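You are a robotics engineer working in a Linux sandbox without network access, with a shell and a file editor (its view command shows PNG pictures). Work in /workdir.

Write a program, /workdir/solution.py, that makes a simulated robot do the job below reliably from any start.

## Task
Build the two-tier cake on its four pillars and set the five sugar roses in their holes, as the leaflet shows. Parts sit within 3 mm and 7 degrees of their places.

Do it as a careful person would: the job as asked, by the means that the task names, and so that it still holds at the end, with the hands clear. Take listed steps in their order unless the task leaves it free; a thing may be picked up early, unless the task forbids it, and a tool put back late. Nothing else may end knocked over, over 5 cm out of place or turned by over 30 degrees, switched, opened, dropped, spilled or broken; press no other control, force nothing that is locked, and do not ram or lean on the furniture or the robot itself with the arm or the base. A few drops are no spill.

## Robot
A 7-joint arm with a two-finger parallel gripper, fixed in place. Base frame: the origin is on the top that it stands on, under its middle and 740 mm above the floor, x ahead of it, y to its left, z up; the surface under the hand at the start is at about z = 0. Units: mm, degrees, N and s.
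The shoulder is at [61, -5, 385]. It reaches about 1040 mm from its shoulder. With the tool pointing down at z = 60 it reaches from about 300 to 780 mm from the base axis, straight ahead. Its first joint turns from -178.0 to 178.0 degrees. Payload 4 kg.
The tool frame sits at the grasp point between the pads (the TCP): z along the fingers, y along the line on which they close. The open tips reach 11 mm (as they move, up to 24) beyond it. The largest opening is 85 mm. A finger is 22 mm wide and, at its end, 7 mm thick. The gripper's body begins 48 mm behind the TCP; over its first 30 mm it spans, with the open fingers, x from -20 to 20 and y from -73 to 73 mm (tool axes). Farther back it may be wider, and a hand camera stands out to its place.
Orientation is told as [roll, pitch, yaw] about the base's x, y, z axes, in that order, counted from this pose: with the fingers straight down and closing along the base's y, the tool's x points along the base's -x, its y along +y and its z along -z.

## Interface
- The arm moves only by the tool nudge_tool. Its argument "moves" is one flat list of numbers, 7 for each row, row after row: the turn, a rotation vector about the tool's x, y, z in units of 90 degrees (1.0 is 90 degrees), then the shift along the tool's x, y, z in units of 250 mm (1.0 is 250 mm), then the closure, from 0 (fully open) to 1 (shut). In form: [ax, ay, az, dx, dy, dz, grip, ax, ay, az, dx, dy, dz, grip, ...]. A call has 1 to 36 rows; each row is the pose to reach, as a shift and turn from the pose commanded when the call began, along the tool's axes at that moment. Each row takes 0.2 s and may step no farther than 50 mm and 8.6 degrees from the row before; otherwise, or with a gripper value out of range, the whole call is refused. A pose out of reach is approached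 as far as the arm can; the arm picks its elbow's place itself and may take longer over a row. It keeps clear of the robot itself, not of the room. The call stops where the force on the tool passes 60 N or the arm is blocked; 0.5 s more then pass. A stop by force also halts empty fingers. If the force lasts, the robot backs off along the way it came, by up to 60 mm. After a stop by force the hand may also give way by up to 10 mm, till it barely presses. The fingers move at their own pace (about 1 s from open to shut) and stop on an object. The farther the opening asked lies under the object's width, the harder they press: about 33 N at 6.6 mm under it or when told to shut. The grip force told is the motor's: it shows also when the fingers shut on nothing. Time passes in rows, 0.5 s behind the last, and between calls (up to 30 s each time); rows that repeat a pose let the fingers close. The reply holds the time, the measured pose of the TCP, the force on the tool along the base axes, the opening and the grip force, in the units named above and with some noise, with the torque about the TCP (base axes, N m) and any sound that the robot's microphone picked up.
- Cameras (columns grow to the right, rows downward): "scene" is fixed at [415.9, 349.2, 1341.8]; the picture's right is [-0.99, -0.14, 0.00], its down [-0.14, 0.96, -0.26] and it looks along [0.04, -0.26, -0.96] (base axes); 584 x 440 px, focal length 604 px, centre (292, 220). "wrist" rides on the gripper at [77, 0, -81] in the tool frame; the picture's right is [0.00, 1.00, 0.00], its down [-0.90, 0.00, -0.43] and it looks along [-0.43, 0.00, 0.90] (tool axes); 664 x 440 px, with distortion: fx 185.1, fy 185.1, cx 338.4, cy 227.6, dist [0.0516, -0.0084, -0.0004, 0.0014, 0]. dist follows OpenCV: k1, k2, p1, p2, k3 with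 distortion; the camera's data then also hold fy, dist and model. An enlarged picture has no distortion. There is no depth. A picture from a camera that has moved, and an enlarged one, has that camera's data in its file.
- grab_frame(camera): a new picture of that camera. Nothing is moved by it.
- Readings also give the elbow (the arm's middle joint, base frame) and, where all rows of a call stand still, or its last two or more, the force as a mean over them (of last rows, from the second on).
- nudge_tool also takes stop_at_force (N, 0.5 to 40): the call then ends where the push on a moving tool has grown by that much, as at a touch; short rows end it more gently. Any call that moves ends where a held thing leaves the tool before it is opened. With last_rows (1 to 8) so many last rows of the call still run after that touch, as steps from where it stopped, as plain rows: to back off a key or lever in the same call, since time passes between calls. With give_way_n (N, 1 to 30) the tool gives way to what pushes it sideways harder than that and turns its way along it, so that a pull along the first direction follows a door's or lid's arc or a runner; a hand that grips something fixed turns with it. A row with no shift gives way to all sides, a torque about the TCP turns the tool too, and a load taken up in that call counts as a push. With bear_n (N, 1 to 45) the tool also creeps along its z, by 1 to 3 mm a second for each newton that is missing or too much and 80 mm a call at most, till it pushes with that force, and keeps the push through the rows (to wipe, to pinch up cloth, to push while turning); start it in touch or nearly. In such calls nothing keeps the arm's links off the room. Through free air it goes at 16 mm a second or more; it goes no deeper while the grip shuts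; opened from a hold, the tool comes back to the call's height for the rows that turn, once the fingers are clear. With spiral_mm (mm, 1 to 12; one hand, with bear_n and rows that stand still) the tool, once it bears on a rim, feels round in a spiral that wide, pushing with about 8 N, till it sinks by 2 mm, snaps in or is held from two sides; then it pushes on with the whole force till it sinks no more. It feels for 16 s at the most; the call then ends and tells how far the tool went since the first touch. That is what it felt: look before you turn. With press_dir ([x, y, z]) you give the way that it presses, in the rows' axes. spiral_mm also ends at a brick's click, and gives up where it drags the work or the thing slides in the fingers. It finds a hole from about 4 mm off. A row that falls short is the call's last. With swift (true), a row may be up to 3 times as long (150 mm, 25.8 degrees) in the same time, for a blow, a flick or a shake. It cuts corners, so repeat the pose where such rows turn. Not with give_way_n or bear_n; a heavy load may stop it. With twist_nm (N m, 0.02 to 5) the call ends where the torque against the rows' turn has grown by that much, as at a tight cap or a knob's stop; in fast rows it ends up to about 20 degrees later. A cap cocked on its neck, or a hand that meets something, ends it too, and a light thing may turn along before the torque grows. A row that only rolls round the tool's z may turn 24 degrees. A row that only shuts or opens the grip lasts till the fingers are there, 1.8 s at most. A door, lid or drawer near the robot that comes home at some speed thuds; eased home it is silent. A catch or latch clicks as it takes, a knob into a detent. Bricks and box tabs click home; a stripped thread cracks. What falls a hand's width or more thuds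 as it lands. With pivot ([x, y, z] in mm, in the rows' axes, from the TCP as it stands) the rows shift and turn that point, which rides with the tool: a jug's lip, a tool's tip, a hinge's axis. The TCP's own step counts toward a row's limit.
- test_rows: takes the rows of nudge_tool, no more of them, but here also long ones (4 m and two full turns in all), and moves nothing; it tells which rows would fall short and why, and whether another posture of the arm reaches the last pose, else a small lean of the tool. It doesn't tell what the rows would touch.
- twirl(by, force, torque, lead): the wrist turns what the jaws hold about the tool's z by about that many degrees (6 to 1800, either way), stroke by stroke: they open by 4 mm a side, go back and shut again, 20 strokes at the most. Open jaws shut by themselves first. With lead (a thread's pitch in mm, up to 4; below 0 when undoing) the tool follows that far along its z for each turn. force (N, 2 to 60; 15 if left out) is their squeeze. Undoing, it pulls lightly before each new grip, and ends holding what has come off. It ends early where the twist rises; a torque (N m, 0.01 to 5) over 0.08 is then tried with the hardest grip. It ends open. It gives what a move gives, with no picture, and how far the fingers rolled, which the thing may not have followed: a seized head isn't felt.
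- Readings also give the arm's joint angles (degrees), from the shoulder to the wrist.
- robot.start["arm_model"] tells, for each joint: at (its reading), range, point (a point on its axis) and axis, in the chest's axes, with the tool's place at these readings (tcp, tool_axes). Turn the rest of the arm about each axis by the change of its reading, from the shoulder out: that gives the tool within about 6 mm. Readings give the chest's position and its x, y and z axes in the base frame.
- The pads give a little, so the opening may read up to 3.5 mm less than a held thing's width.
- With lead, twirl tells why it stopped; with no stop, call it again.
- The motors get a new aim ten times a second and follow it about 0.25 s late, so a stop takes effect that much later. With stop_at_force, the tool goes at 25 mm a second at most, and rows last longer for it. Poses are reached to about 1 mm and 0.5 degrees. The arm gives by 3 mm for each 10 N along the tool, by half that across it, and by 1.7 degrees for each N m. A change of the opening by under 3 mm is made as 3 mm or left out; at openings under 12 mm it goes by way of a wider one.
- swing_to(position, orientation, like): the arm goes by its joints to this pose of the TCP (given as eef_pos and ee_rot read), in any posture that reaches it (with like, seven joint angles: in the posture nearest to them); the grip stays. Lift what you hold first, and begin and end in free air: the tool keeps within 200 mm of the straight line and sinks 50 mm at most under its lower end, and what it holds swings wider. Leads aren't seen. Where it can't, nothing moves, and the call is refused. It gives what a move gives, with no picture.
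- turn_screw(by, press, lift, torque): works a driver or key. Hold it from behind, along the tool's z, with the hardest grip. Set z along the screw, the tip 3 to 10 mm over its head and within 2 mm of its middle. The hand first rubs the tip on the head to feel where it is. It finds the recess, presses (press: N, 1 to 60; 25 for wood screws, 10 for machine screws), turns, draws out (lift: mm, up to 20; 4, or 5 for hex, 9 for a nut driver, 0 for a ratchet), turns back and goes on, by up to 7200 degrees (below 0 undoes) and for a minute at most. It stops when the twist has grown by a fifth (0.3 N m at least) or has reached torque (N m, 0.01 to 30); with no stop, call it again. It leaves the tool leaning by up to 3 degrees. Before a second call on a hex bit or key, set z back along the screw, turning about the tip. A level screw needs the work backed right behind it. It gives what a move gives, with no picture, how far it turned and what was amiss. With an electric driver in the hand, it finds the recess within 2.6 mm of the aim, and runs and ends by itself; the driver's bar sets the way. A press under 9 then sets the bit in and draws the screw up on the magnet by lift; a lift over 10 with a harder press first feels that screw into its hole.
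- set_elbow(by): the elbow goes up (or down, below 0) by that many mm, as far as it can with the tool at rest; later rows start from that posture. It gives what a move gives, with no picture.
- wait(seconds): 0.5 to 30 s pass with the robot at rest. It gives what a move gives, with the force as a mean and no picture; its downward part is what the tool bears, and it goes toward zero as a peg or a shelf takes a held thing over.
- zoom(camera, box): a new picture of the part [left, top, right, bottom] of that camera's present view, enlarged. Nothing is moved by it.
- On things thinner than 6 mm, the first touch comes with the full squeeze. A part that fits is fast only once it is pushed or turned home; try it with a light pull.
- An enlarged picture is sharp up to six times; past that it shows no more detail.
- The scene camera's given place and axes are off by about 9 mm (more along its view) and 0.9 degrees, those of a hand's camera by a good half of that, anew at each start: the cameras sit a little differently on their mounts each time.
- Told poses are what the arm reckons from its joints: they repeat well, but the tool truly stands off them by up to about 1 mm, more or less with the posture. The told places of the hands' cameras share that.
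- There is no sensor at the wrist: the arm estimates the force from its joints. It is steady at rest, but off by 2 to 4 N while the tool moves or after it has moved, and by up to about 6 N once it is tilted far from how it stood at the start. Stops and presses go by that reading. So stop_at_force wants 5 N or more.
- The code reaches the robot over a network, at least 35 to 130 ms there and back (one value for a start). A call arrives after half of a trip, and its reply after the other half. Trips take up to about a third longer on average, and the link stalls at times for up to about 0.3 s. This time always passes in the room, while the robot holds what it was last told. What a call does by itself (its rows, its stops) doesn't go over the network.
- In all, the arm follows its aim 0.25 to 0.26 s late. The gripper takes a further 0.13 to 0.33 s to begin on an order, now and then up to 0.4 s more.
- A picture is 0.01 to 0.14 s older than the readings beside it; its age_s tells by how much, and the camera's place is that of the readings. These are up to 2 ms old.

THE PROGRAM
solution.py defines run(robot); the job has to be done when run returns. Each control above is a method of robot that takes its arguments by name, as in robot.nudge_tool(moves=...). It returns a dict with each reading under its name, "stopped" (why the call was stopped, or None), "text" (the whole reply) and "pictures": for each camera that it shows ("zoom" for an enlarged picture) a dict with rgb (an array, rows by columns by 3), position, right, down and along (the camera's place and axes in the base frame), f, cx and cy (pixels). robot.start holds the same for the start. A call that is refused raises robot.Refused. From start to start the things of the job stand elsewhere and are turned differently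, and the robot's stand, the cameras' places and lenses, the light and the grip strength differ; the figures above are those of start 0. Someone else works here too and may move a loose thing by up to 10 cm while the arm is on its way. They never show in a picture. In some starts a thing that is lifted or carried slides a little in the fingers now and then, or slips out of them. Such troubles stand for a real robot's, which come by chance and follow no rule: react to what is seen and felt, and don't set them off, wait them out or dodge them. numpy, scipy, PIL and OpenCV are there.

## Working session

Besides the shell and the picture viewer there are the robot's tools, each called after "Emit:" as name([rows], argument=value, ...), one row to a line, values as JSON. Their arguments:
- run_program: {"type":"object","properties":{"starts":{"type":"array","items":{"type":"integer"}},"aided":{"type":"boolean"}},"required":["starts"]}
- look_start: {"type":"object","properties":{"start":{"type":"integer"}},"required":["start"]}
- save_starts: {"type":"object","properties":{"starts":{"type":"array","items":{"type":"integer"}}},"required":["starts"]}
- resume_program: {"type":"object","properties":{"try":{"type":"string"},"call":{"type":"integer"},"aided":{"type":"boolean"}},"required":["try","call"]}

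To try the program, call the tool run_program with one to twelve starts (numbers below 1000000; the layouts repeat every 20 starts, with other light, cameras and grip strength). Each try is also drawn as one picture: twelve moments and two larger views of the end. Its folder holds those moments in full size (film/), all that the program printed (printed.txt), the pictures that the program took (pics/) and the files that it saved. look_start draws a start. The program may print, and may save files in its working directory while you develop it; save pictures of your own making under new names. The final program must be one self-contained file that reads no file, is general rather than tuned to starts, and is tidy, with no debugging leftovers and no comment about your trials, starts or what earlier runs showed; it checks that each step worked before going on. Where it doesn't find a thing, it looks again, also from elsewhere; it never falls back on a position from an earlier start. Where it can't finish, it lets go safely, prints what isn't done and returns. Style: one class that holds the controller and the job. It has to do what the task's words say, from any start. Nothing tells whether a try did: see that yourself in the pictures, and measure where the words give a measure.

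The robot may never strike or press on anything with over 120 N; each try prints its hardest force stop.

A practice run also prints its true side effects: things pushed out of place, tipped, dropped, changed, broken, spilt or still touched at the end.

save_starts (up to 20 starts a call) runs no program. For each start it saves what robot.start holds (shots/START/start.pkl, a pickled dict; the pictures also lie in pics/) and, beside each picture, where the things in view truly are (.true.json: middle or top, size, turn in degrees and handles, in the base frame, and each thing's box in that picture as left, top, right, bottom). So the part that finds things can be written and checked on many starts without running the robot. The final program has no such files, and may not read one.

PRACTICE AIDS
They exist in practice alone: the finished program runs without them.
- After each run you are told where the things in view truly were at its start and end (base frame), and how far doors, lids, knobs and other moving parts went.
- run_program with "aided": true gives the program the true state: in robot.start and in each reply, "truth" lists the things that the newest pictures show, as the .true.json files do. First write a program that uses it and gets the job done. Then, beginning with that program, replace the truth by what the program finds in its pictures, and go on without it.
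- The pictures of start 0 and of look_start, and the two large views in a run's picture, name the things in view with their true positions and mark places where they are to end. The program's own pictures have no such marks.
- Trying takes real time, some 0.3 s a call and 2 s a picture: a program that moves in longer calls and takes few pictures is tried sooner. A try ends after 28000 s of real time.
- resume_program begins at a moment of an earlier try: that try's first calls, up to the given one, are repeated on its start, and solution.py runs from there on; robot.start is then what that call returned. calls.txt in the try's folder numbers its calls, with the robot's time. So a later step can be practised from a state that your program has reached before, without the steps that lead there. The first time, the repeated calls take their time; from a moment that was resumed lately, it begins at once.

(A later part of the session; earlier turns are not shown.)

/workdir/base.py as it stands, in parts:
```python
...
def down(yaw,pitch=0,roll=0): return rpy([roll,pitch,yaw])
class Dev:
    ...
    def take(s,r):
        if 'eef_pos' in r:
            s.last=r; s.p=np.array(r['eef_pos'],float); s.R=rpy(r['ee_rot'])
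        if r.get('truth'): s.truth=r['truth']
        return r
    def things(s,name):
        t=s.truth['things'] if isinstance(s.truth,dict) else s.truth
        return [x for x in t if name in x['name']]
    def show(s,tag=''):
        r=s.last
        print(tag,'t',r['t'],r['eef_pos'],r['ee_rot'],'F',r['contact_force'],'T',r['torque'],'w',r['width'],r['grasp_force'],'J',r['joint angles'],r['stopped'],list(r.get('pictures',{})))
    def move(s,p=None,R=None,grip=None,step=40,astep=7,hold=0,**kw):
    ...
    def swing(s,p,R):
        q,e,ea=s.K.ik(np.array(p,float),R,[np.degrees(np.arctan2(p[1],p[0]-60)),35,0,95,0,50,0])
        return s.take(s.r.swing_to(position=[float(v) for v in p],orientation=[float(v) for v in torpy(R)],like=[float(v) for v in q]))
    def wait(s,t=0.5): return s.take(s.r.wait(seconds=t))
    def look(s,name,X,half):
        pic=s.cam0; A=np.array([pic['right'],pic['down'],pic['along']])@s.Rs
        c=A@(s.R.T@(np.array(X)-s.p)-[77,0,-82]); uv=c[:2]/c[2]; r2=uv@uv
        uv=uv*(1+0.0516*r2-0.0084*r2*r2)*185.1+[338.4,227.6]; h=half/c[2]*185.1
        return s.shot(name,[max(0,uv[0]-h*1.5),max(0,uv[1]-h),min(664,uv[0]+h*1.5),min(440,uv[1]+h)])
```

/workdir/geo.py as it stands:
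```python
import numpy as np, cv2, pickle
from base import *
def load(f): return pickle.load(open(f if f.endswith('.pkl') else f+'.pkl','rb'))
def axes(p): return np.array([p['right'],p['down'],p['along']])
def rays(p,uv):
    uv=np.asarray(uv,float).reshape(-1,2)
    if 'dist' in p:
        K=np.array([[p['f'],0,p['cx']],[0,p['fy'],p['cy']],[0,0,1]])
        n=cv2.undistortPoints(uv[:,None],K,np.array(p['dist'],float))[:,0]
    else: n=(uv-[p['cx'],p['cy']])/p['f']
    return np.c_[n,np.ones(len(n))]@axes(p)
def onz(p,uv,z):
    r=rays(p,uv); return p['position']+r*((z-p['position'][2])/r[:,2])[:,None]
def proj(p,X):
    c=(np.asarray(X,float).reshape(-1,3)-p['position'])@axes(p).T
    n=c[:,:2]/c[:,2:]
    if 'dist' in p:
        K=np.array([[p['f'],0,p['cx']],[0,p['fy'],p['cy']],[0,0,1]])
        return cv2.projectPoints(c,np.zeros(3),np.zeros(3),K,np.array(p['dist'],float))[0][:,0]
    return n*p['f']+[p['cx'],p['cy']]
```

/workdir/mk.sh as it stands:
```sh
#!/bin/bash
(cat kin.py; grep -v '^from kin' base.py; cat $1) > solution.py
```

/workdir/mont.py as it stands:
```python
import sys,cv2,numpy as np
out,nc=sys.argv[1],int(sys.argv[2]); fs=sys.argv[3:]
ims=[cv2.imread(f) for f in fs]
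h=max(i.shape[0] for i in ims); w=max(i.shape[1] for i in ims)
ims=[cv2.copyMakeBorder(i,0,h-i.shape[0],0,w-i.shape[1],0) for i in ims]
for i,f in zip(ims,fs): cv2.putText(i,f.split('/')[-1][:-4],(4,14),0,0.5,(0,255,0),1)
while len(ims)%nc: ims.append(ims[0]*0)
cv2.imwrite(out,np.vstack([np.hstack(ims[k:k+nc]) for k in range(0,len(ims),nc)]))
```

Emit:
run_program(starts=[7], aided=true)

```text
start 7: the program ran to its end; ended at 50 s after 38 calls; force stops 0; side effects: pillar is still touched; picture: runs/005_start7/film.png
truly, at the start (base frame, mm): large iced cake middle [488.0, -69.0, 50.0], turned -178.0 degrees; cake pillar middle [645.0, 12.0, 73.0], turned -178.0 degrees; cake pillar middle [648.0, -37.0, 73.0], turned -178.0 degrees; cake pillar middle [650.0, -89.0, 73.0], turned -178.0 degrees; cake pillar middle [651.0, -138.0, 73.0], turned -178.0 degrees; pink sugar rose middle [732.0, 81.0, 39.0], turned -178.0 degrees; pink sugar rose middle [739.0, -84.0, 39.0], turned -178.0 degrees; yellow sugar rose middle [735.0, 26.0, 39.0], turned -178.0 degrees; yellow sugar rose middle [741.0, -139.0, 39.0], turned -178.0 degrees; small iced cake middle [282.0, -47.0, 74.0], turned -178.0 degrees; red sugar rose middle [737.0, -29.0, 42.0], turned -178.0 degrees; beech riser middle [282.0, -47.0, 28.0], turned -178.0 degrees; wooden pastry board middle [487.0, -39.0, 6.0], turned -178.0 degrees
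truly, at the end (base frame, mm): large iced cake middle [488.0, -69.0, 50.0], turned -178.0 degrees; cake pillar middle [646.0, -20.0, 208.0], turned -179.0 degrees; cake pillar middle [646.0, -38.0, 73.0], turned -178.0 degrees; cake pillar middle [650.0, -89.0, 73.0], turned -178.0 degrees; cake pillar middle [651.0, -138.0, 73.0], turned -178.0 degrees; pink sugar rose middle [732.0, 81.0, 39.0], turned -178.0 degrees; pink sugar rose middle [739.0, -84.0, 39.0], turned -178.0 degrees; yellow sugar rose middle [735.0, 26.0, 39.0], turned -178.0 degrees; yellow sugar rose middle [741.0, -139.0, 39.0], turned -178.0 degrees; small iced cake middle [282.0, -47.0, 74.0], turned -178.0 degrees; red sugar rose middle [737.0, -29.0, 42.0], turned -178.0 degrees; pillar holder middle [648.0, -63.0, 29.0], turned -178.0 degrees; rose holder middle [737.0, -29.0, 25.0], turned -178.0 degrees; wooden pastry board middle [487.0, -39.0, 6.0], turned -178.0 degrees; tiered cake leaflet middle [514.0, -333.0, 133.0], turned -180.0 degrees; beech riser middle [282.0, -47.0, 28.0], turned -178.0 degrees
7, 0.11] w 85.3 0.0 J [-23.1, 30.8, -13.0, 131.8, -10.9, -6.3, 24.7] None []
v t 27.2 [487.6, -68.0, 200.6] [-0.3, -19.6, 180.0] F [-1.1, 0.9, -0.4] T [0.08, -0.05, 0.15] w 85.3 0.1 J [-1.8, 43.8, 9.9, 85.2, -3.9, 70.9, 12.0] None []
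w t 28.4 [487.5, -68.1, 200.3] [-0.3, -19.7, 180.0] F [-1.2, 1.0, -0.5] T [0.07, -0.05, 0.15] w 85.3 0.1 J [-1.8, 43.8, 9.9, 85.2, -3.9, 70.9, 12.0] None []
v t 29.7 [488.0, -69.3, 260.3] [0.1, -0.3, 180.0] F [0.4, 1.3, -0.7] T [-0.07, 0.12, -0.01] w 85.3 0.1 J [-2.7, 26.3, 9.2, 101.7, -4.9, 52.7, 14.0] None []
w t 30.9 [488.1, -69.3, 259.8] [0.1, -0.4, 180.0] F [0.3, 1.2, -0.8] T [-0.04, 0.11, -0.01] w 85.3 0.0 J [-2.7, 26.4, 9.3, 101.6, -4.9, 52.8, 14.0] None []
s t 32.6 [340.8, -46.9, 199.4] [0.0, -9.5, 180.0] F [-0.3, -0.9, 1.0] T [0.31, 0.1, 0.16] w 85.3 0.0 J [-1.2, 23.4, 9.1, 124.6, -3.0, 41.7, 12.2] None []
s t 34.1 [379.5, -46.5, 200.2] [0.0, -30.4, 180.0] F [-2.4, 0.6, 0.1] T [0.01, -0.15, 0.33] w 85.3 0.0 J [0.4, 40.5, 9.5, 99.0, -1.9, 71.1, 9.6] None []
s t 36.7 [380.2, 59.9, 199.6] [0.3, -29.8, -120.3] F [-0.2, -2.8, 0.2] T [0.68, 0.1, 0.24] w 85.3 0.0 J [24.1, 37.2, -2.6, 106.3, 19.8, 63.6, 20.2] None []
pre t 43.7 [643.9, 12.6, 106.8] [0.1, -0.3, -179.9] F [1.1, -0.5, -0.2] T [0.2, 0.24, 0.12] w 42.9 0.1 J [3.9, 55.7, 5.4, 75.2, -5.8, 49.7, 3.0] None []
grip t 45.4 [644.1, 12.2, 107.2] [0.0, -0.3, -179.9] F [0.6, 0.1, -0.8] T [0.06, 0.06, 0.12] w 20.0 29.5 J [3.9, 55.7, 5.4, 75.1, -5.8, 49.8, 3.0] None []
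lift t 46.8 [645.4, 12.2, 201.0] [0.0, 0.1, 179.6] F [-1.4, 0.8, -1.5] T [-0.04, -0.05, 0.18] w 20.0 29.7 J [4.1, 47.9, 5.9, 72.0, -5.1, 60.3, 2.0] None []
lift t 49.9 [644.5, 12.4, 219.6] [70.2, 0.1, -179.9] F [1.0, -1.0, 0.4] T [0.68, 0.15, 0.45] w 20.0 29.6 J [40.5, 76.1, 35.6, 53.4, 28.5, 86.9, -30.3] None []
[{'name': 'cake pillar', 'centre': [646.0, -20.0, 208.0], 'size': [20.0, 20.0, 110.0], 'yaw': -179.0, 'tilt': 70, 'foot_top_z': [179.0, 236.0]}, {'name': 'cake pillar', 'centre': [646.0, -38.0, 73.0], 'size': [20.0, 20.0, 110.0], 'yaw': -178.0, 'tilt': 0, 'foot_top_z': [18.0, 128.0]}, {'name': 'cake pillar', 'centre': [650.0, -89.0, 73.0], 'size': [20.0, 20.0, 110.0], 'yaw': -178.0, 'tilt': 2, 'foot_top_z': [18.0, 128.0]}, {'name': 'cake pillar', 'centre': [651.0, -138.0, 73.0], 'size': [20.0, 20.0, 110.0], 'yaw': -178.0, 'tilt': 0, 'foot_top_z': [18.0, 128.0]}, {'name': 'pillar holder', 'centre': [648.0, -63.0, 29.0], 'size': [50.0, 200.0, 34.0], 'yaw': -178.0, 'tilt': 0, 'foot_top_z': [12.0, 46.0]}]
```

```bash
cd /workdir; D=runs/005_start7; python3 mont.py tmp/a.png 3 $D/c0.png $D/s1.png $D/p1.png $D/p2.png $D/p3.png $D/p4.png; head -c 3000 $D/printed.txt
```

```text
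swing t 7.1 [470.1, -69.5, 299.4] [-0.2, 0.1, 179.9] F [0.8, 1.9, 0.2] T [-0.37, 0.25, 0.13] w 85.3 0.1 J [-11.3, 21.0, -1.8, 101.4, 0.5, 57.6, 9.3] None []
t: 7.1
eef_pos: [470.1, -69.5, 299.4]
ee_rot: [-0.2, 0.1, 179.9]
contact_force: [0.8, 1.9, 0.2]
torque: [-0.37, 0.25, 0.13]
width: 85.3
grasp_force: 0.1
joint angles: [-11.3, 21.0, -1.8, 101.4, 0.5, 57.6, 9.3]
elbow: [206.9, -35.0, 778.0]
chest position: [0.1, 0.1, 384.7]
chest axes: [[1.0, 0.0, 0.0], [0.0, 1.0, 0.0], [0.0, 0.0, 1.0]]
v t 8.7 [487.2, -68.5, 170.6] [0.1, 0.1, 179.9] F [-1.1, -1.0, 2.0] T [0.19, -0.15, -0.01] w 85.3 0.1 J [-10.0, 35.0, -1.1, 107.6, 1.2, 37.4, 8.1] None []
taken
w t 9.9 [487.2, -68.6, 170.9] [0.1, 0.1, 179.9] F [-1.1, -0.9, 1.8] T [0.17, -0.15, -0.01] w 85.3 0.0 J [-10.0, 34.9, -1.1, 107.6, 1.2, 37.4, 8.1] None []
v t 13.1 [489.0, -69.0, 170.2] [0.4, 0.2, 100.1] F [0.1, -1.3, 1.6] T [0.33, 0.19, -0.07] w 85.3 0.1 J [5.6, 36.4, 21.4, 107.4, -19.2, 40.1, -52.9] None []
w t 14.2 [489.1, -69.0, 170.2] [0.4, 0.2, 100.2] F [0.1, -1.3, 1.8] T [0.33, 0.19, -0.08] w 85.3 0.1 J [5.5, 36.4, 21.4, 107.4, -19.1, 40.1, -52.9] None []
v t 19.6 [487.2, -69.3, 169.2] [0.2, 0.3, -100.1] F [-1.0, 1.1, 1.2] T [-0.15, -0.08, 0.09] w 85.3 0.0 J [-25.5, 37.8, -23.4, 107.1, 22.1, 39.4, 69.2] None []
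w t 20.7 [487.3, -69.3, 169.5] [0.2, 0.3, -100.1] F [-1.0, 1.1, 1.2] T [-0.16, -0.07, 0.1] w 85.3 0.0 J [-25.5, 37.7, -23.4, 107.1, 22.0, 39.4, 69.2] None []
v t 23.9 [487.9, -69.7, 169.7] [0.2, 24.7, -179.8] F [0.9, -0.6, 1.8] T [0.08, 0.15, 0.11] w 85.3 0.1 J [-23.1, 30.8, -13.0, 131.9, -10.9, -6.4, 24.6] None []
w t 25.0 [488.1, -69.6, 169.9] [0.3, 24.8, -179.6] F [0.9, -0.6, 1.9] T [0.07, 0.17, 0.11] w 85.3 0.0 J [-23.1, 30.8, -13.0, 131.8, -10.9, -6.3, 24.7] None []
v t 27.2 [487.6, -68.0, 200.6] [-0.3, -19.6, 180.0] F [-1.1, 0.9, -0.4] T [0.08, -0.05, 0.15] w 85.3 0.1 J [-1.8, 43.8, 9.9, 85.2, -3.9, 70.9, 12.0] None []
w t 28.4 [487.5, -68.1, 200.3] [-0.3, -19.7, 180.0] F [-1.2, 1.0, -0.5] T [0.07, -0.05, 0.15] w 85.3 0.1 J [-1.8, 43.8, 9.9, 85.2, -3.9, 70.9, 12.0] None []
v t 29.7 [488.0, -69.3, 260.3] [0.1, -0.3, 180.0] F [0.4, 1.3, -0.7] T [-0.07, 0.12, -0.01] w 85.3 0.1 J [-2.7, 26.3, 9.2, 101.7, -4.9, 52.7, 14.0] None []
w t 30.9 [488.1, -69.3, 259.8] [0.1, -0.4, 180.0] F [0.3, 1.2, -0.8] T [-0.04, 0.11, -0.01] w 85.3 0.0 J [-2.7, 26.4, 9.3, 101.6, -4.9, 52.8, 14.0] None []
s t 32.6 [340.8, -46.9, 199.4] [0.0, -9.5, 180.0] F [-0.3, -0.9, 1.0] T [0.31, 0.1, 0.16] w 85.3 0.0 J [-1.2, 23.4, 9.1, 124.6, -3.0, 41.7, 12.2] None []
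s t 34.1 [379.5, -46.5, 200.2] [0.0, -30.4, 180.0] F [-2.4, 0.6, 0.1] T [0.01, -0.15, 0.33] w 85.3 0.0 J [0.4, 40.5, 9.5, 99.0, -1.9, 71.1, 9.6] None []
s t 36.7 [380.2, 59.9, 199.6] [0.3, -29.8, -120.3] F [-0.2, -2.8, 0.2] T [0.68, 0.1, 0.24] w 85.3 0.0 J [24.1, 37.2, -2.6, 106.3, 19.8, 63.6, 20.2] None []
pre t 43.7 [643.9, 12.6, 106.8] [0.1, -0.3, -179.9] F [1.1, -0.5, -0.2] T [0.2, 0.24, 0.12] w 42.9 0.1 J [3.9, 55.7, 5.4, 75.2, -5.8, 49.7, 3.0] None []
g
```

View /workdir/tmp/a.png

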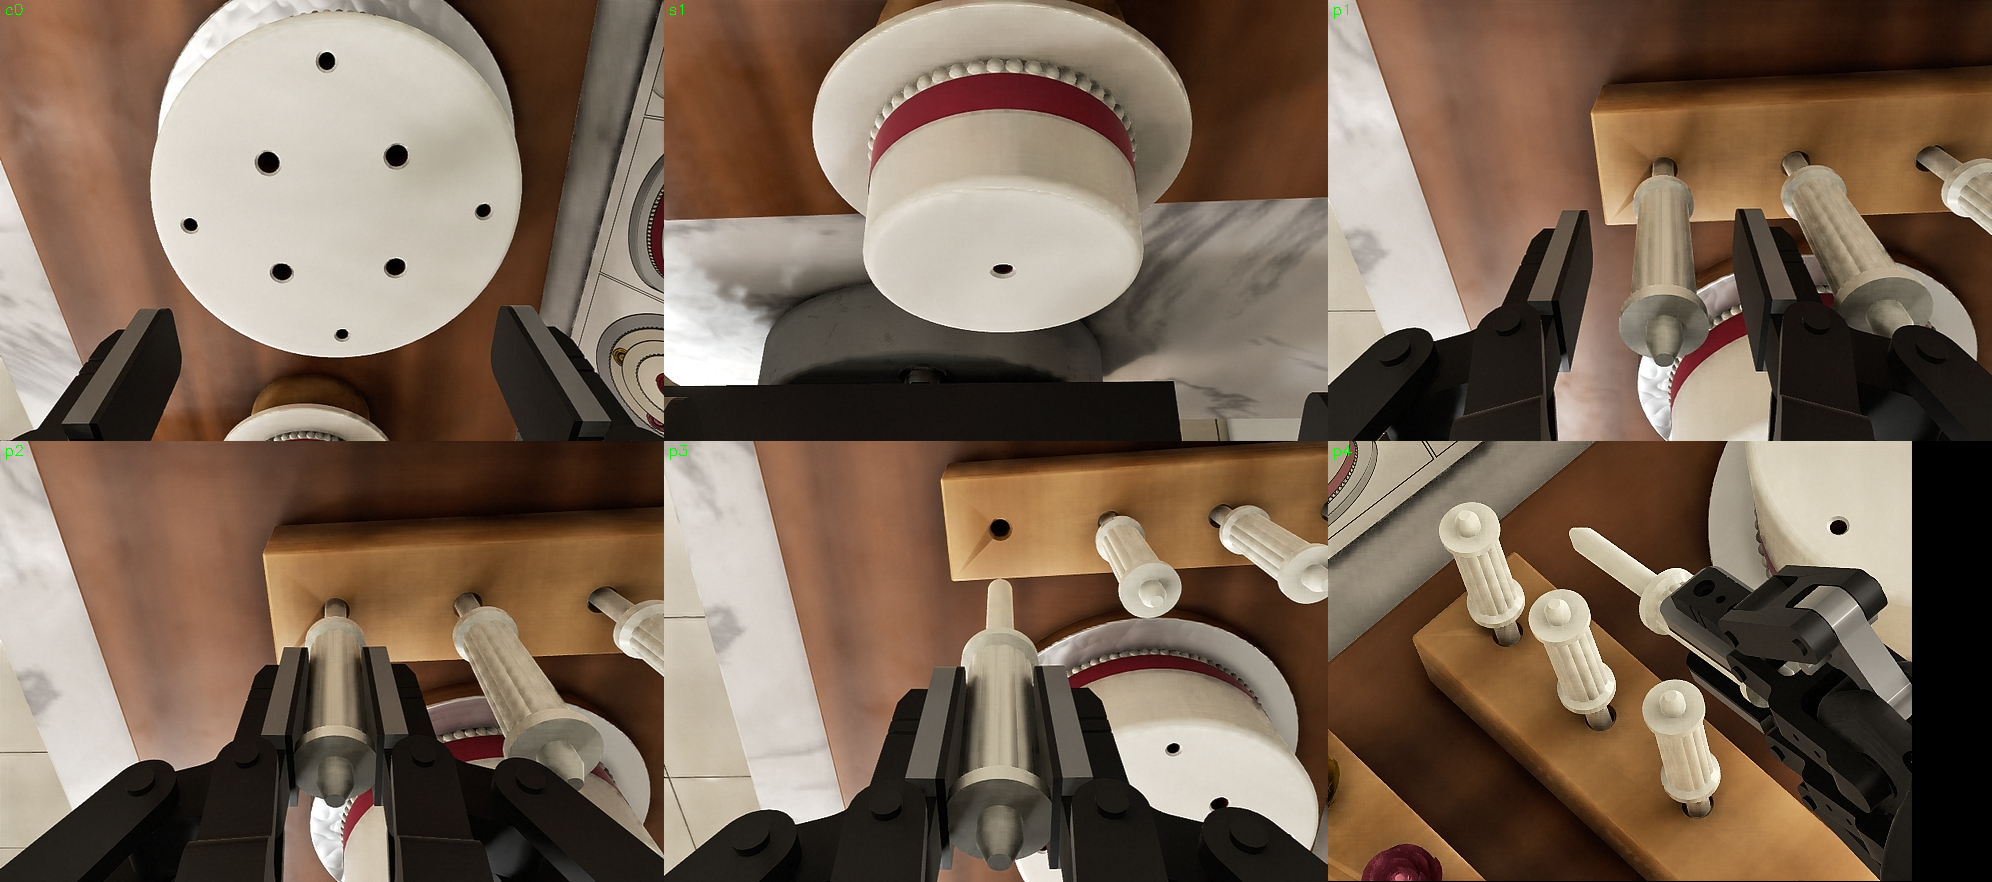

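```bash
cd /workdir; cat > cal1.py <<'E'
from geo import *
from scipy.optimize import least_squares
np.set_printoptions(precision=2,suppress=True,linewidth=150)
D='runs/005_start7/'
pat=lambda a,r1=36,r2=62: np.array([[r*np.cos(a+k*np.pi/4),r*np.sin(a+k*np.pi/4),0] for k in range(8) for r in [r1 if k%2 else r2]])
def corr(p,x):
    A=axes(p); u,_,v=np.linalg.svd(A); A=u@v; q=dict(p); q['position']=p['position']+A.T@x[:3]
    B=Rot.from_rotvec(x[3:6],degrees=True).as_matrix()@A
    q['right'],q['down'],q['along']=B; return q
obs=[]
for i in range(6):
    d=load(D+'c%d'%i); p=d['pic']
    g=cv2.cvtColor(p['rgb'],cv2.COLOR_RGB2GRAY)
    k,lab,st,ce=cv2.connectedComponentsWithStats((g<110).astype(np.uint8))
    X=onz(p,ce,87); P=pat(np.radians(2))+[488,-69,87]
    for j in range(8):
        m=np.argmin(np.linalg.norm(X-P[j],axis=1)+(st[:,4]<10)*100)
        if np.linalg.norm(X[m]-P[j])<8: obs.append((p,j,ce[m]+0.5,i))
def res(x):
    P=pat(np.radians(x[9]),x[10],x[11])+x[6:9]
    return np.concatenate([(proj(corr(p,x),P[j])[0]-uv)/p['f']*np.linalg.norm(P[j]-p['position']) for p,j,uv,i in obs])
r=least_squares(res,np.r_[np.zeros(6),488,-69,87,2,36,62]); print(r.x,len(obs),r.fun.std())
print(np.sqrt(np.diag(np.linalg.inv(r.jac.T@r.jac)))*r.fun.std())
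for i in range(6): print(i,r.fun.reshape(-1,2)[[o[3]==i for o in obs]].mean(0),r.fun.reshape(-1,2)[[o[3]==i for o in obs]].std(0))
x=r.x; np.save('tmp/cal7.npy',x)
def circ(c,r,z): a=np.linspace(0,2*np.pi,73); return np.c_[c[0]+r*np.cos(a),c[1]+r*np.sin(a),a*0+z]
ims=[]
for n in ['s0','s1','s2']:
    p=corr(load(D+n)['pic'],x); im=cv2.resize(p['rgb'][...,::-1],None,fx=1.5,fy=1.5,interpolation=cv2.INTER_CUBIC)
    for r_,z in [(62,44),(62,48),(42,100),(40,100),(42,55),(3.5,104)]:
        for u in proj(p,circ([282,-47],r_,z)): cv2.circle(im,tuple(int(v) for v in u*1.5),1,(0,200,0),-1)
    ims.append(im)
cv2.imwrite('tmp/a.png',np.hstack(ims[:2]))
E
python3 cal1.py
```

```text
[  1.11   0.21   1.51   0.06   0.75  -0.61 488.03 -68.23  86.71   2.2   36.13  62.14] 48 0.10844778744098271
[0.1  0.18 0.18 0.03 0.03 0.03 0.02 0.02 0.21 0.04 0.07 0.11]
0 [-0.07 -0.12] [0.06 0.09]
1 [ 0.1  -0.08] [0.07 0.05]
2 [0.1  0.11] [0.1  0.04]
3 [-0.06  0.04] [0.13 0.09]
4 [-0.05  0.03] [0.06 0.1 ]
5 [-0.02  0.01] [0.04 0.08]
```

View /workdir/tmp/a.png

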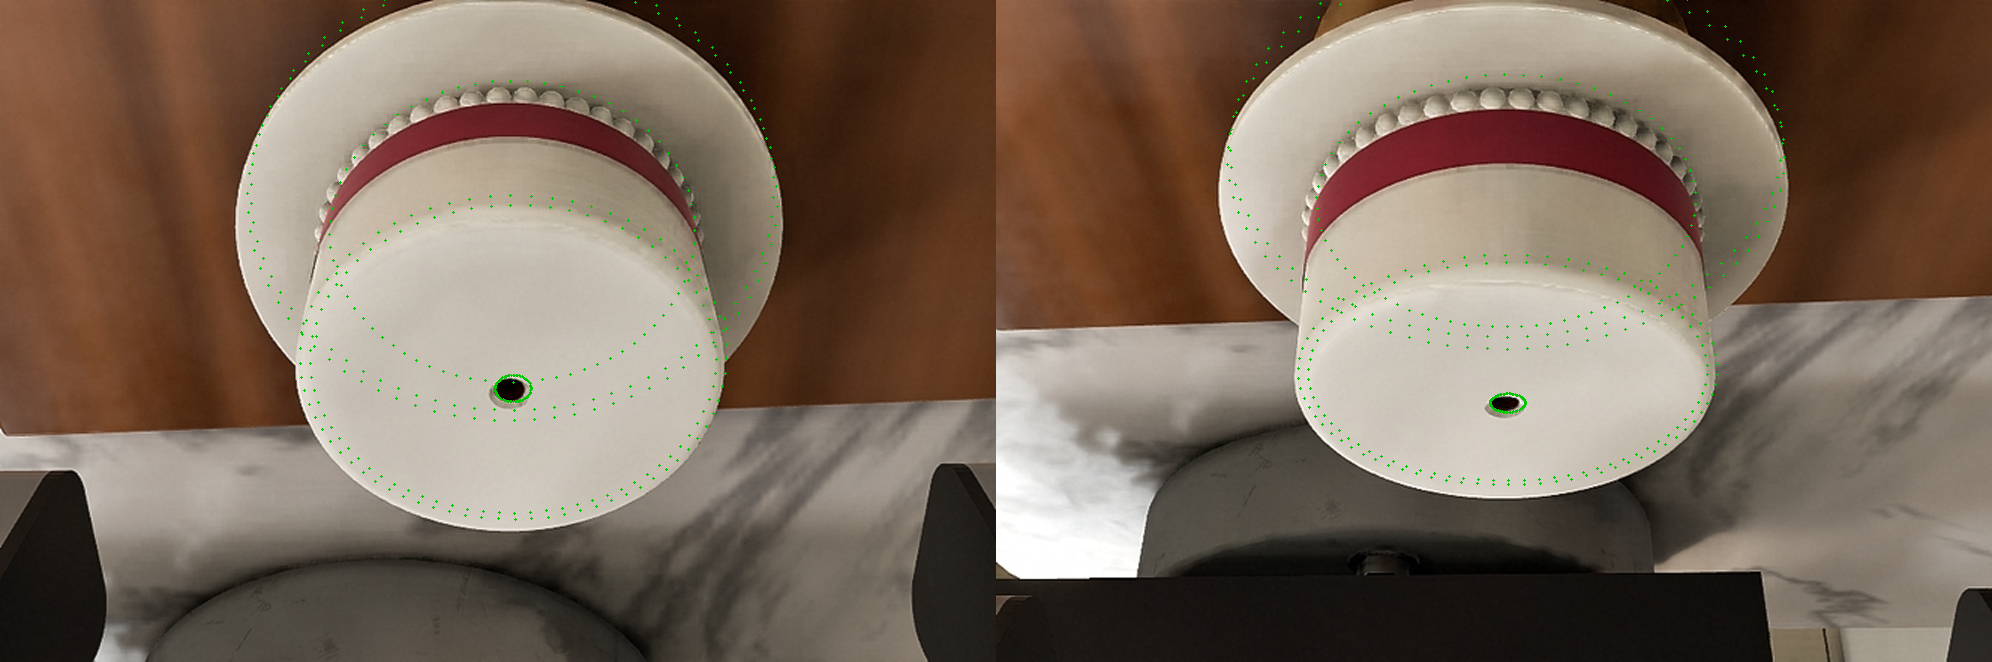

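```bash
cd /workdir; cat > e2.py <<'E'
def run(robot):
    d=Dev(robot)
    S=np.array([282,-47,104.])
    d.swing([470,-69,300],down(180)); d.show('swing')
    # side views: tool nearly level, camera below
    d.move([330,130,250],down(270),grip=0.0)
    d.show('a')
    for i,(p,R) in enumerate([([300,60,150],down(270,-40)),([300,50,110],down(270,-60))]):
        d.move(p,R,hold=1); d.show('v'); d.look('s%d'%i,S-[0,0,35],60)
    d.move([330,130,250],down(270,-40))
    d.move([330,130,250],down(180,0))
    d.move([330,150,250],down(90,20)); d.show('b')
    for i,(p,R) in enumerate([([290,70,130],down(90,20)),([290,70,130],down(90,45)),([290,50,130],down(90,65))]):
        d.move(p,R,hold=1); d.show('v'); d.look('t%d'%i,S-[0,0,45],50)
E
./mk.sh e2.py
```

```text
(no output)
```

Emit:
run_program(starts=[7], aided=true)

```text
start 7: the program ran to its end; ended at 27 s after 15 calls; force stops 0; side effects: none; picture: runs/006_start7/film.png
truly, at the start (base frame, mm): large iced cake middle [488.0, -69.0, 50.0], turned -178.0 degrees; cake pillar middle [645.0, 12.0, 73.0], turned -178.0 degrees; cake pillar middle [648.0, -37.0, 73.0], turned -178.0 degrees; cake pillar middle [650.0, -89.0, 73.0], turned -178.0 degrees; cake pillar middle [651.0, -138.0, 73.0], turned -178.0 degrees; pink sugar rose middle [732.0, 81.0, 39.0], turned -178.0 degrees; pink sugar rose middle [739.0, -84.0, 39.0], turned -178.0 degrees; yellow sugar rose middle [735.0, 26.0, 39.0], turned -178.0 degrees; yellow sugar rose middle [741.0, -139.0, 39.0], turned -178.0 degrees; small iced cake middle [282.0, -47.0, 74.0], turned -178.0 degrees; red sugar rose middle [737.0, -29.0, 42.0], turned -178.0 degrees; beech riser middle [282.0, -47.0, 28.0], turned -178.0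 degrees; wooden pastry board middle [487.0, -39.0, 6.0], turned -178.0 degrees
truly, at the end (base frame, mm): large iced cake middle [488.0, -69.0, 50.0], turned -178.0 degrees; cake pillar middle [645.0, 12.0, 73.0], turned -178.0 degrees; cake pillar middle [648.0, -37.0, 73.0], turned -178.0 degrees; cake pillar middle [650.0, -89.0, 73.0], turned -178.0 degrees; cake pillar middle [651.0, -138.0, 73.0], turned -178.0 degrees; pink sugar rose middle [732.0, 81.0, 39.0], turned -178.0 degrees; pink sugar rose middle [739.0, -84.0, 39.0], turned -178.0 degrees; yellow sugar rose middle [735.0, 26.0, 39.0], turned -178.0 degrees; yellow sugar rose middle [741.0, -139.0, 39.0], turned -178.0 degrees; small iced cake middle [282.0, -47.0, 74.0], turned -178.0 degrees; red sugar rose middle [737.0, -29.0, 42.0], turned -178.0 degrees; beech riser middle [282.0, -47.0, 28.0], turned -178.0 degrees; wooden pastry board middle [487.0, -39.0, 6.0], turned -178.0 degrees; pillar holder middle [648.0, -63.0, 29.0], turned -178.0 degrees; tiered cake leaflet middle [514.0, -333.0, 133.0], turned -180.0 degrees
swing t 7.1 [469.7, -69.4, 299.6] [-0.2, 0.1, -179.9] F [1.0, 1.9, 0.2] T [-0.4, 0.28, 0.11] w 85.3 0.1 J [-10.9, 20.9, -1.3, 101.5, 0.2, 57.5, 9.7] None []
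a t 10.3 [329.7, 131.0, 250.1] [0.0, -0.5, -89.9] F [-0.7, -0.9, -0.3] T [0.28, 0.0, 0.27] w 85.3 0.1 J [3.4, 14.9, -27.1, 125.1, 10.6, 42.3, 52.5] None []
v t 12.2 [300.1, 60.2, 149.8] [0.0, -39.6, -90.0] F [0.8, 1.4, 1.8] T [0.32, 0.04, 0.43] w 85.3 0.2 J [39.9, 43.2, -9.4, 124.7, 40.4, 53.2, 5.0] None []
v t 13.7 [299.9, 50.0, 109.5] [-0.4, -60.3, -90.1] F [1.0, -0.6, 2.1] T [0.77, 0.18, 0.39] w 85.3 0.2 J [49.1, 63.2, -4.7, 112.3, 38.6, 66.5, -0.3] None []
b t 22.2 [329.8, 150.1, 249.6] [0.2, 19.8, 90.2] F [0.4, -0.2, -0.8] T [0.13, 0.2, 0.09] w 85.3 0.0 J [58.6, 22.9, 20.4, 115.9, 9.0, 55.5, -134.7] None []
v t 23.7 [289.4, 69.5, 131.2] [0.1, 20.3, 89.7] F [0.2, 0.5, 0.6] T [0.17, 0.09, 0.3] w 85.3 0.0 J [53.7, 35.7, 22.0, 136.6, 10.7, 21.9, -134.9] None []
v t 25.4 [290.6, 70.2, 129.4] [-0.6, 44.8, 90.1] F [0.2, 1.3, 1.4] T [0.33, 0.15, 0.28] w 85.3 0.0 J [70.9, 52.0, 27.0, 122.6, 12.2, 43.7, -148.0] None []
v t 26.8 [290.2, 50.1, 130.0] [0.9, 64.8, 90.5] F [-1.2, -0.6, 1.6] T [0.83, -0.06, 0.77] w 85.3 0.1 J [74.7, 66.9, 28.1, 112.4, 12.2, 59.4, -150.9] None []
```

```bash
cd /workdir; D=runs/006_start7; python3 mont.py tmp/a.png 2 $D/s1.png $D/t0.png $D/t1.png $D/t2.png
```

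```text
(no output)
```

View /workdir/tmp/a.png

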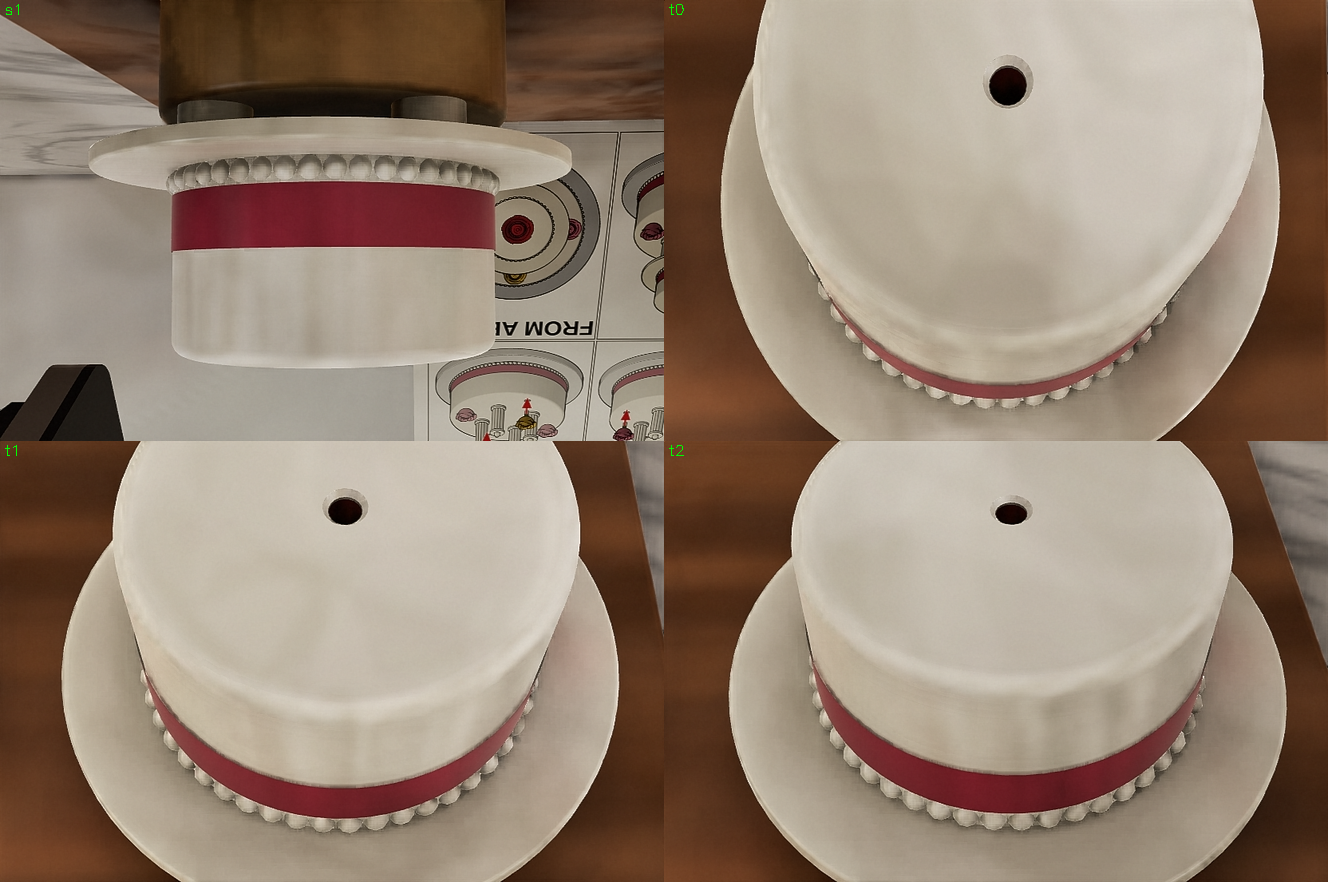

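```bash
cd /workdir; cat >> geo.py <<'E'
def corr(p,x):
    A=axes(p); u,_,v=np.linalg.svd(A); A=u@v; q=dict(p); q['position']=p['position']+A.T@x[:3]
    B=Rot.from_rotvec(x[3:6],degrees=True).as_matrix()@A
    q['right'],q['down'],q['along']=B; return q
def circ(c,r,z,n=73): a=np.linspace(0,2*np.pi,n); return np.c_[c[0]+r*np.cos(a),c[1]+r*np.sin(a),a*0+z]
def draw(p,sets,k=2):
    im=cv2.resize(p['rgb'][...,::-1],None,fx=k,fy=k,interpolation=cv2.INTER_CUBIC)
    for i,X in enumerate(sets):
        for u in proj(p,X): cv2.circle(im,tuple(int(v) for v in u*k),1,[(0,200,0),(255,0,0),(0,0,255),(0,200,200)][i%4],-1)
    return im
E
python3 - <<'E'
from geo import *
x=np.load('tmp/cal7.npy')
p=corr(load('runs/006_start7/s1')['pic'],x); print(p['position'])
c=[281.6,-46.6]
S=[circ(c,62,54),circ(c,62,58),circ(c,42,62),circ(c,42,76),circ(c,42,101),circ(c,46,42)]
for k in range(4):
    a=np.radians(2+45+90*k); f=[c[0]+36*np.cos(a),c[1]+36*np.sin(a)]
    S+=[circ(f,9,44,25)]
cv2.imwrite('tmp/a.png',draw(p,S,2.5))
E
```

```text
[301.79598429 157.67318341  84.39189671]
```

View /workdir/tmp/a.png

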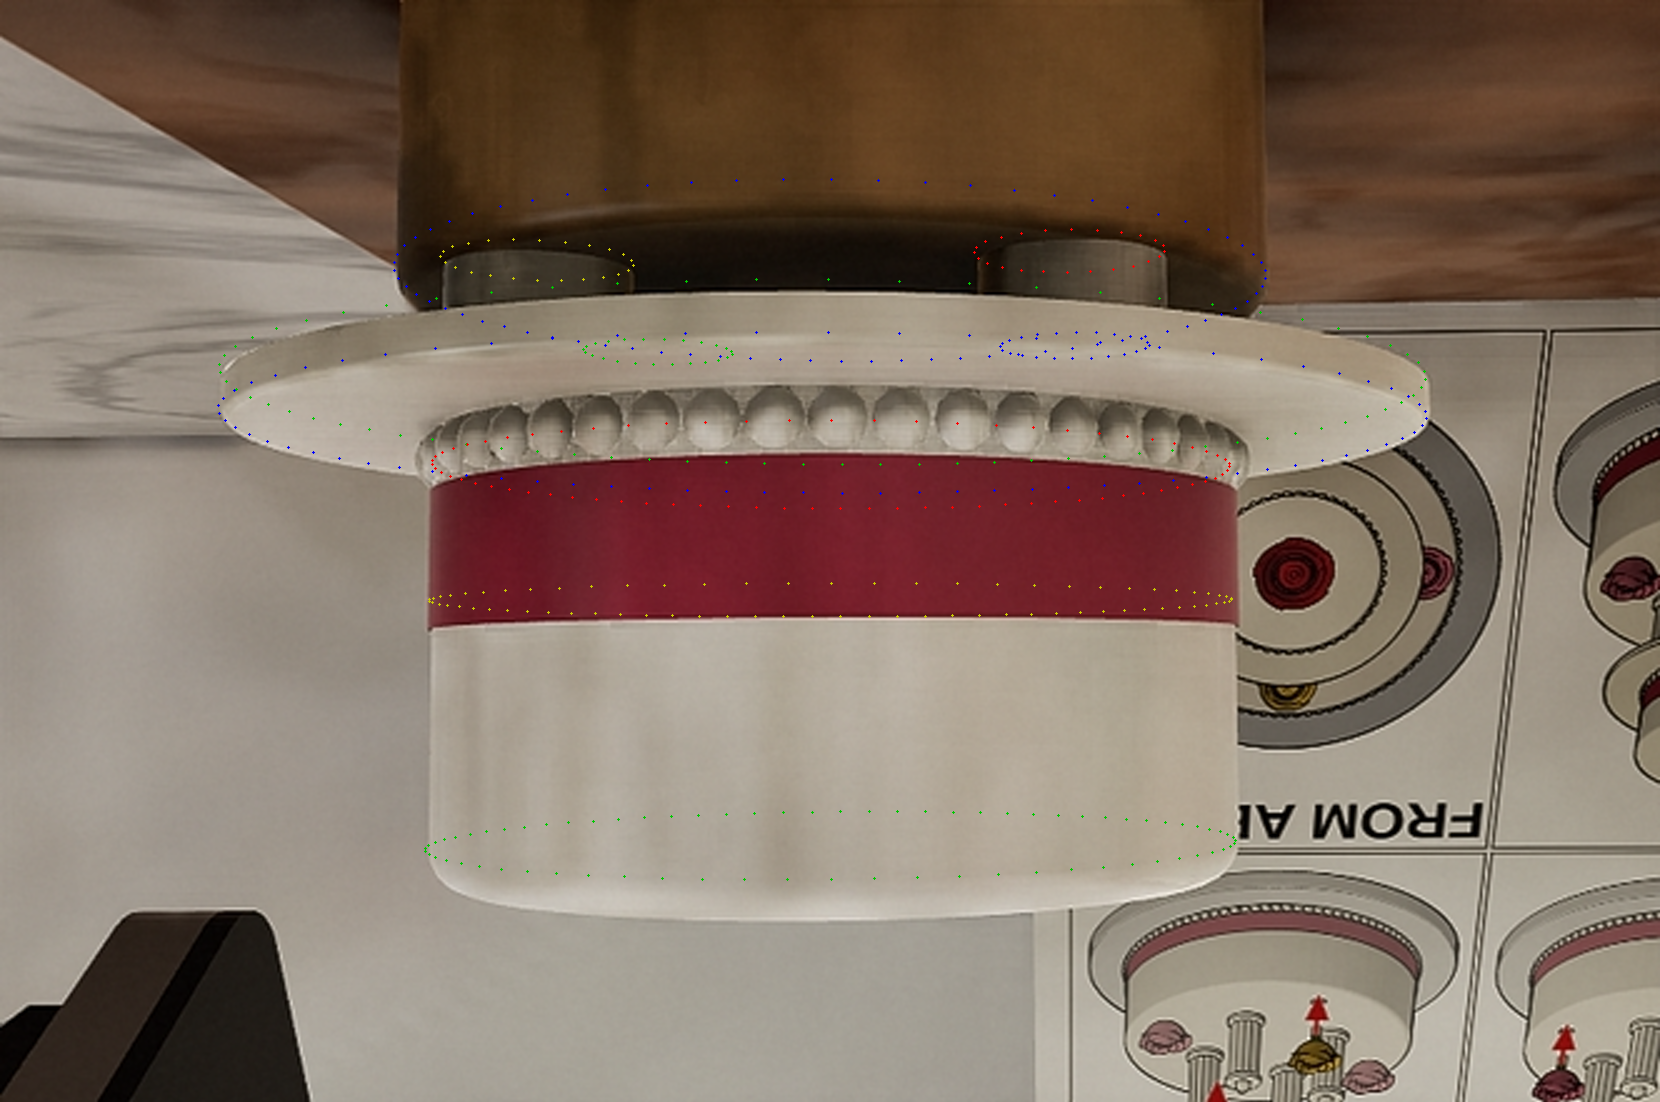

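```bash
cd /workdir; cat >> base.py <<'E'
    def fine(s,p,R,n=2,**kw):
        s.move(p,R,**kw); e=[np.round(s.p-p,1).tolist()]
        for i in range(n):
            s.move(p,R); e.append(np.round(s.p-p,1).tolist()+np.round(Rot.from_matrix(s.R@R.T).as_rotvec(degrees=True),1).tolist())
        print('  fine',e)
    def brief(s,tag=''):
        r=s.last; print(tag,r['t'],r['eef_pos'],r['ee_rot'],'F',r['contact_force'],'w',r['width'],r['grasp_force'],r['stopped'])
    def tr(s,name):
        s.take(s.r.grab_frame(camera='wrist')); print('   ',[(x['centre'],x['tilt'],x['yaw']) for x in s.things(name)])
E
cat > e3.py <<'E'
def run(robot):
    d=Dev(robot)
    L=np.array([488,-68.3,87.])
    d.swing([470,-69,300],down(180))
    pil=[[645.3,12.3],[648,-37],[650,-89],[651,-138]]
    R=down(182)
    for k,P in enumerate(pil):
        d.move([*P,175],R,grip=0.55)
        d.fine([*P,140],R)
        d.move([*P,99],R,step=15); d.brief('pre')
        d.move(grip=1); d.brief('grip')
        if k==0: d.look('pg',[*P,80],70)
        d.move([*P,200],R,step=20); d.brief('lift')
        if k==0: d.look('ph',[*P,170],70)
        a=np.radians(2+45+90*[1,2,0,3][k]); H=L+36*np.array([np.cos(a),np.sin(a),0])+[[0,0,0],[1,0,0],[0,2,0],[0,0,0]][k]
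        d.move([H[0],H[1],200+40],R) if k else None
        d.fine([H[0],H[1],87+81+6],R); d.brief('over')
        d.look('pi%d'%k,H,30)
        d.move([H[0],H[1],87+81-45],R,step=4,stop_at_force=8); d.brief('ins'); d.tr('cake pillar')
        d.wait(); d.brief('w')
        d.move(d.p-[0,0,6],R,step=2,stop_at_force=15); d.brief('ins'); d.tr('cake pillar')
        d.move(grip=0.6); d.brief('open')
        d.move([H[0],H[1],200],R,step=20); d.tr('cake pillar')
    d.look('pd',L+[0,0,30],90)
    ros=[([732,81],0),([739,-84],2),([735,26],1),([741,-139],3)]
    for k,(P,j) in enumerate(ros):
        d.move([*P,200],R,grip=0.45)
        d.fine([*P,100],R)
        if k==0: d.look('r0',[*P,50],40)
        d.move([*P,64],R,step=15); d.brief('pre')
        if k==0: d.look('r1',[*P,50],40)
        d.move(grip=1); d.brief('grip')
        d.move([*P,200],R,step=20); d.brief('lift')
        if k==0: d.look('r2',[*P,185],40)
        d.tr('sugar')
        a=np.radians(2+90*j); H=L+62*np.array([np.cos(a),np.sin(a),0])
        Rk=down([182,272,182,92][j])
        d.move([H[0],H[1],230],Rk)
        d.fine([H[0],H[1],87+44+6],Rk); d.brief('over')
        d.look('ri%d'%k,H,30)
        d.move([H[0],H[1],87+44-24],Rk,step=4,stop_at_force=8); d.brief('ins'); d.tr('sugar')
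        d.move(grip=0.55); d.brief('open')
        d.move([H[0],H[1],200],Rk,step=20); d.tr('sugar')
    d.move([488,-69,230],R)
    d.look('rd',L+[0,0,30],90)
E
./mk.sh e3.py
```

```text
(no output)
```

Emit:
run_program(starts=[7], aided=true)

```text
start 7: the program ran to its end; ended at 181 s after 160 calls; force stops 0; side effects: none; picture: runs/007_start7/film.png
truly, at the start (base frame, mm): large iced cake middle [488.0, -69.0, 50.0], turned -178.0 degrees; cake pillar middle [645.0, 12.0, 73.0], turned -178.0 degrees; cake pillar middle [648.0, -37.0, 73.0], turned -178.0 degrees; cake pillar middle [650.0, -89.0, 73.0], turned -178.0 degrees; cake pillar middle [651.0, -138.0, 73.0], turned -178.0 degrees; pink sugar rose middle [732.0, 81.0, 39.0], turned -178.0 degrees; pink sugar rose middle [739.0, -84.0, 39.0], turned -178.0 degrees; yellow sugar rose middle [735.0, 26.0, 39.0], turned -178.0 degrees; yellow sugar rose middle [741.0, -139.0, 39.0], turned -178.0 degrees; small iced cake middle [282.0, -47.0, 74.0], turned -178.0 degrees; red sugar rose middle [737.0, -29.0, 42.0], turned -178.0 degrees; beech riser middle [282.0, -47.0, 28.0], turned -178.0 degrees; wooden pastry board middle [487.0, -39.0, 6.0], turned -178.0 degrees
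truly, at the end (base frame, mm): large iced cake middle [488.0, -69.0, 50.0], turned -178.0 degrees; cake pillar middle [461.0, -45.0, 92.0], turned -177.0 degrees; cake pillar middle [464.0, -95.0, 92.0], turned -178.0 degrees; cake pillar middle [513.0, -42.0, 92.0], turned -179.0 degrees; cake pillar middle [515.0, -94.0, 92.0], turned -178.0 degrees; pink sugar rose middle [550.0, -67.0, 88.0], turned -178.0 degrees; pink sugar rose middle [426.0, -71.0, 88.0], turned -178.0 degrees; yellow sugar rose middle [485.0, -8.0, 88.0], turned -88.0 degrees; yellow sugar rose middle [490.0, -131.0, 88.0], turned 92.0 degrees; small iced cake middle [282.0, -47.0, 74.0], turned -178.0 degrees; red sugar rose middle [736.0, -30.0, 42.0], turned -178.0 degrees; wooden pastry board middle [487.0, -39.0, 6.0], turned -178.0 degrees; pillar holder middle [649.0, -63.0, 29.0], turned -178.0 degrees; beech riser middle [282.0, -47.0, 28.0], turned -178.0 degrees; tiered cake leaflet middle [514.0, -333.0, 133.0], turned -180.0 degrees; rose holder middle [736.0, -29.0, 25.0], turned -178.0 degrees
e [[0.2, 0.4, 0.8], [0.0, 0.5, 0.2, -0.0, 0.2, -0.2], [-0.2, -0.4, 0.5, -0.0, 0.1, -0.1]]
pre 138.0 [735.8, 25.7, 64.0] [0.1, 0.3, -177.7] F [0.7, 0.1, 2.1] w 46.4 0.1 None
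grip 139.4 [735.3, 25.5, 63.2] [0.1, 0.2, -177.8] F [0.4, 0.5, 1.7] w 26.4 30.4 None
lift 141.5 [734.8, 26.3, 200.0] [0.1, 0.1, -178.3] F [-0.4, 0.3, 0.2] w 26.4 30.9 None
    [([550.0, -66.0, 88.0], 0, -178.0), ([425.0, -70.0, 88.0], 0, -178.0), ([733.0, 26.0, 176.0], 0, -178.0), ([741.0, -139.0, 39.0], 0, -178.0), ([736.0, -30.0, 42.0], 0, -178.0)]
  fine [[-0.0, 0.0, -0.4], [-0.1, -0.3, 0.9, -0.1, 0.1, -0.1], [0.5, 0.5, -0.3, 0.2, -0.2, -0.1]]
over 147.6 [486.3, -5.8, 136.7] [0.2, 0.2, -88.1] F [-2.2, 0.4, 1.0] w 26.4 30.5 None
ins 149.8 [485.1, -6.1, 109.3] [0.1, 0.0, -88.0] F [-1.0, 3.0, 3.9] w 26.4 30.3 None
    [([550.0, -66.0, 88.0], 0, -178.0), ([425.0, -70.0, 85.0], 0, -178.0), ([485.0, -7.0, 85.0], 0, -88.0), ([741.0, -139.0, 39.0], 0, -178.0), ([736.0, -30.0, 42.0], 0, -178.0)]
open 151.5 [485.2, -6.3, 109.4] [-0.1, 0.0, -88.1] F [-1.7, 1.4, 2.2] w 38.3 0.2 None
    [([550.0, -66.0, 88.0], 0, -178.0), ([425.0, -70.0, 88.0], 0, -178.0), ([485.0, -7.0, 88.0], 0, -88.0), ([741.0, -139.0, 39.0], 0, -178.0), ([736.0, -30.0, 42.0], 0, -178.0)]
  fine [[-0.5, 0.1, -0.2], [0.5, 0.1, 0.4, -0.1, -0.0, 0.1], [0.3, 0.1, 0.1, -0.1, -0.0, 0.1]]
pre 160.7 [740.5, -138.5, 63.4] [-0.2, 0.1, -178.4] F [-0.5, -0.3, -0.9] w 46.4 0.1 None
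grip 162.2 [740.0, -139.0, 63.5] [-0.1, 0.1, -178.3] F [-0.5, -0.1, -0.1] w 26.4 30.8 None
lift 164.4 [741.6, -138.8, 200.3] [-0.1, -0.3, -177.9] F [-0.3, 0.2, -1.8] w 26.4 30.7 None
    [([550.0, -66.0, 88.0], 0, -178.0), ([425.0, -70.0, 88.0], 0, -178.0), ([485.0, -7.0, 88.0], 0, -88.0), ([742.0, -139.0, 175.0], 0, -177.0), ([736.0, -30.0, 42.0], 0, -178.0)]
  fine [[0.3, -0.6, -0.2], [0.5, -0.5, -0.4, 0.1, 0.1, 0.1], [0.1, 0.2, 1.1, -0.3, -0.3, 0.1]]
over 170.3 [490.3, -130.1, 138.1] [-0.3, 0.3, 92.1] F [-1.4, -0.4, 0.7] w 26.4 30.6 None
ins 173.3 [489.7, -130.2, 107.8] [0.0, 0.0, 91.5] F [-2.2, -2.5, 12.7] w 26.4 30.2 None
    [([550.0, -67.0, 84.0], 0, -178.0), ([426.0, -71.0, 84.0], 0, -178.0), ([485.0, -8.0, 84.0], 0, -88.0), ([490.0, -131.0, 84.0], 0, 92.0), ([736.0, -30.0, 42.0], 0, -178.0)]
open 175.5 [489.4, -130.0, 107.9] [0.0, -0.1, 91.6] F [-1.4, -1.7, 2.4] w 38.3 0.2 None
    [([550.0, -67.0, 88.0], 0, -178.0), ([426.0, -71.0, 88.0], 0, -178.0), ([485.0, -8.0, 88.0], 0, -88.0), ([490.0, -131.0, 88.0], 0, 92.0), ([736.0, -30.0, 42.0], 0, -178.0)]
```

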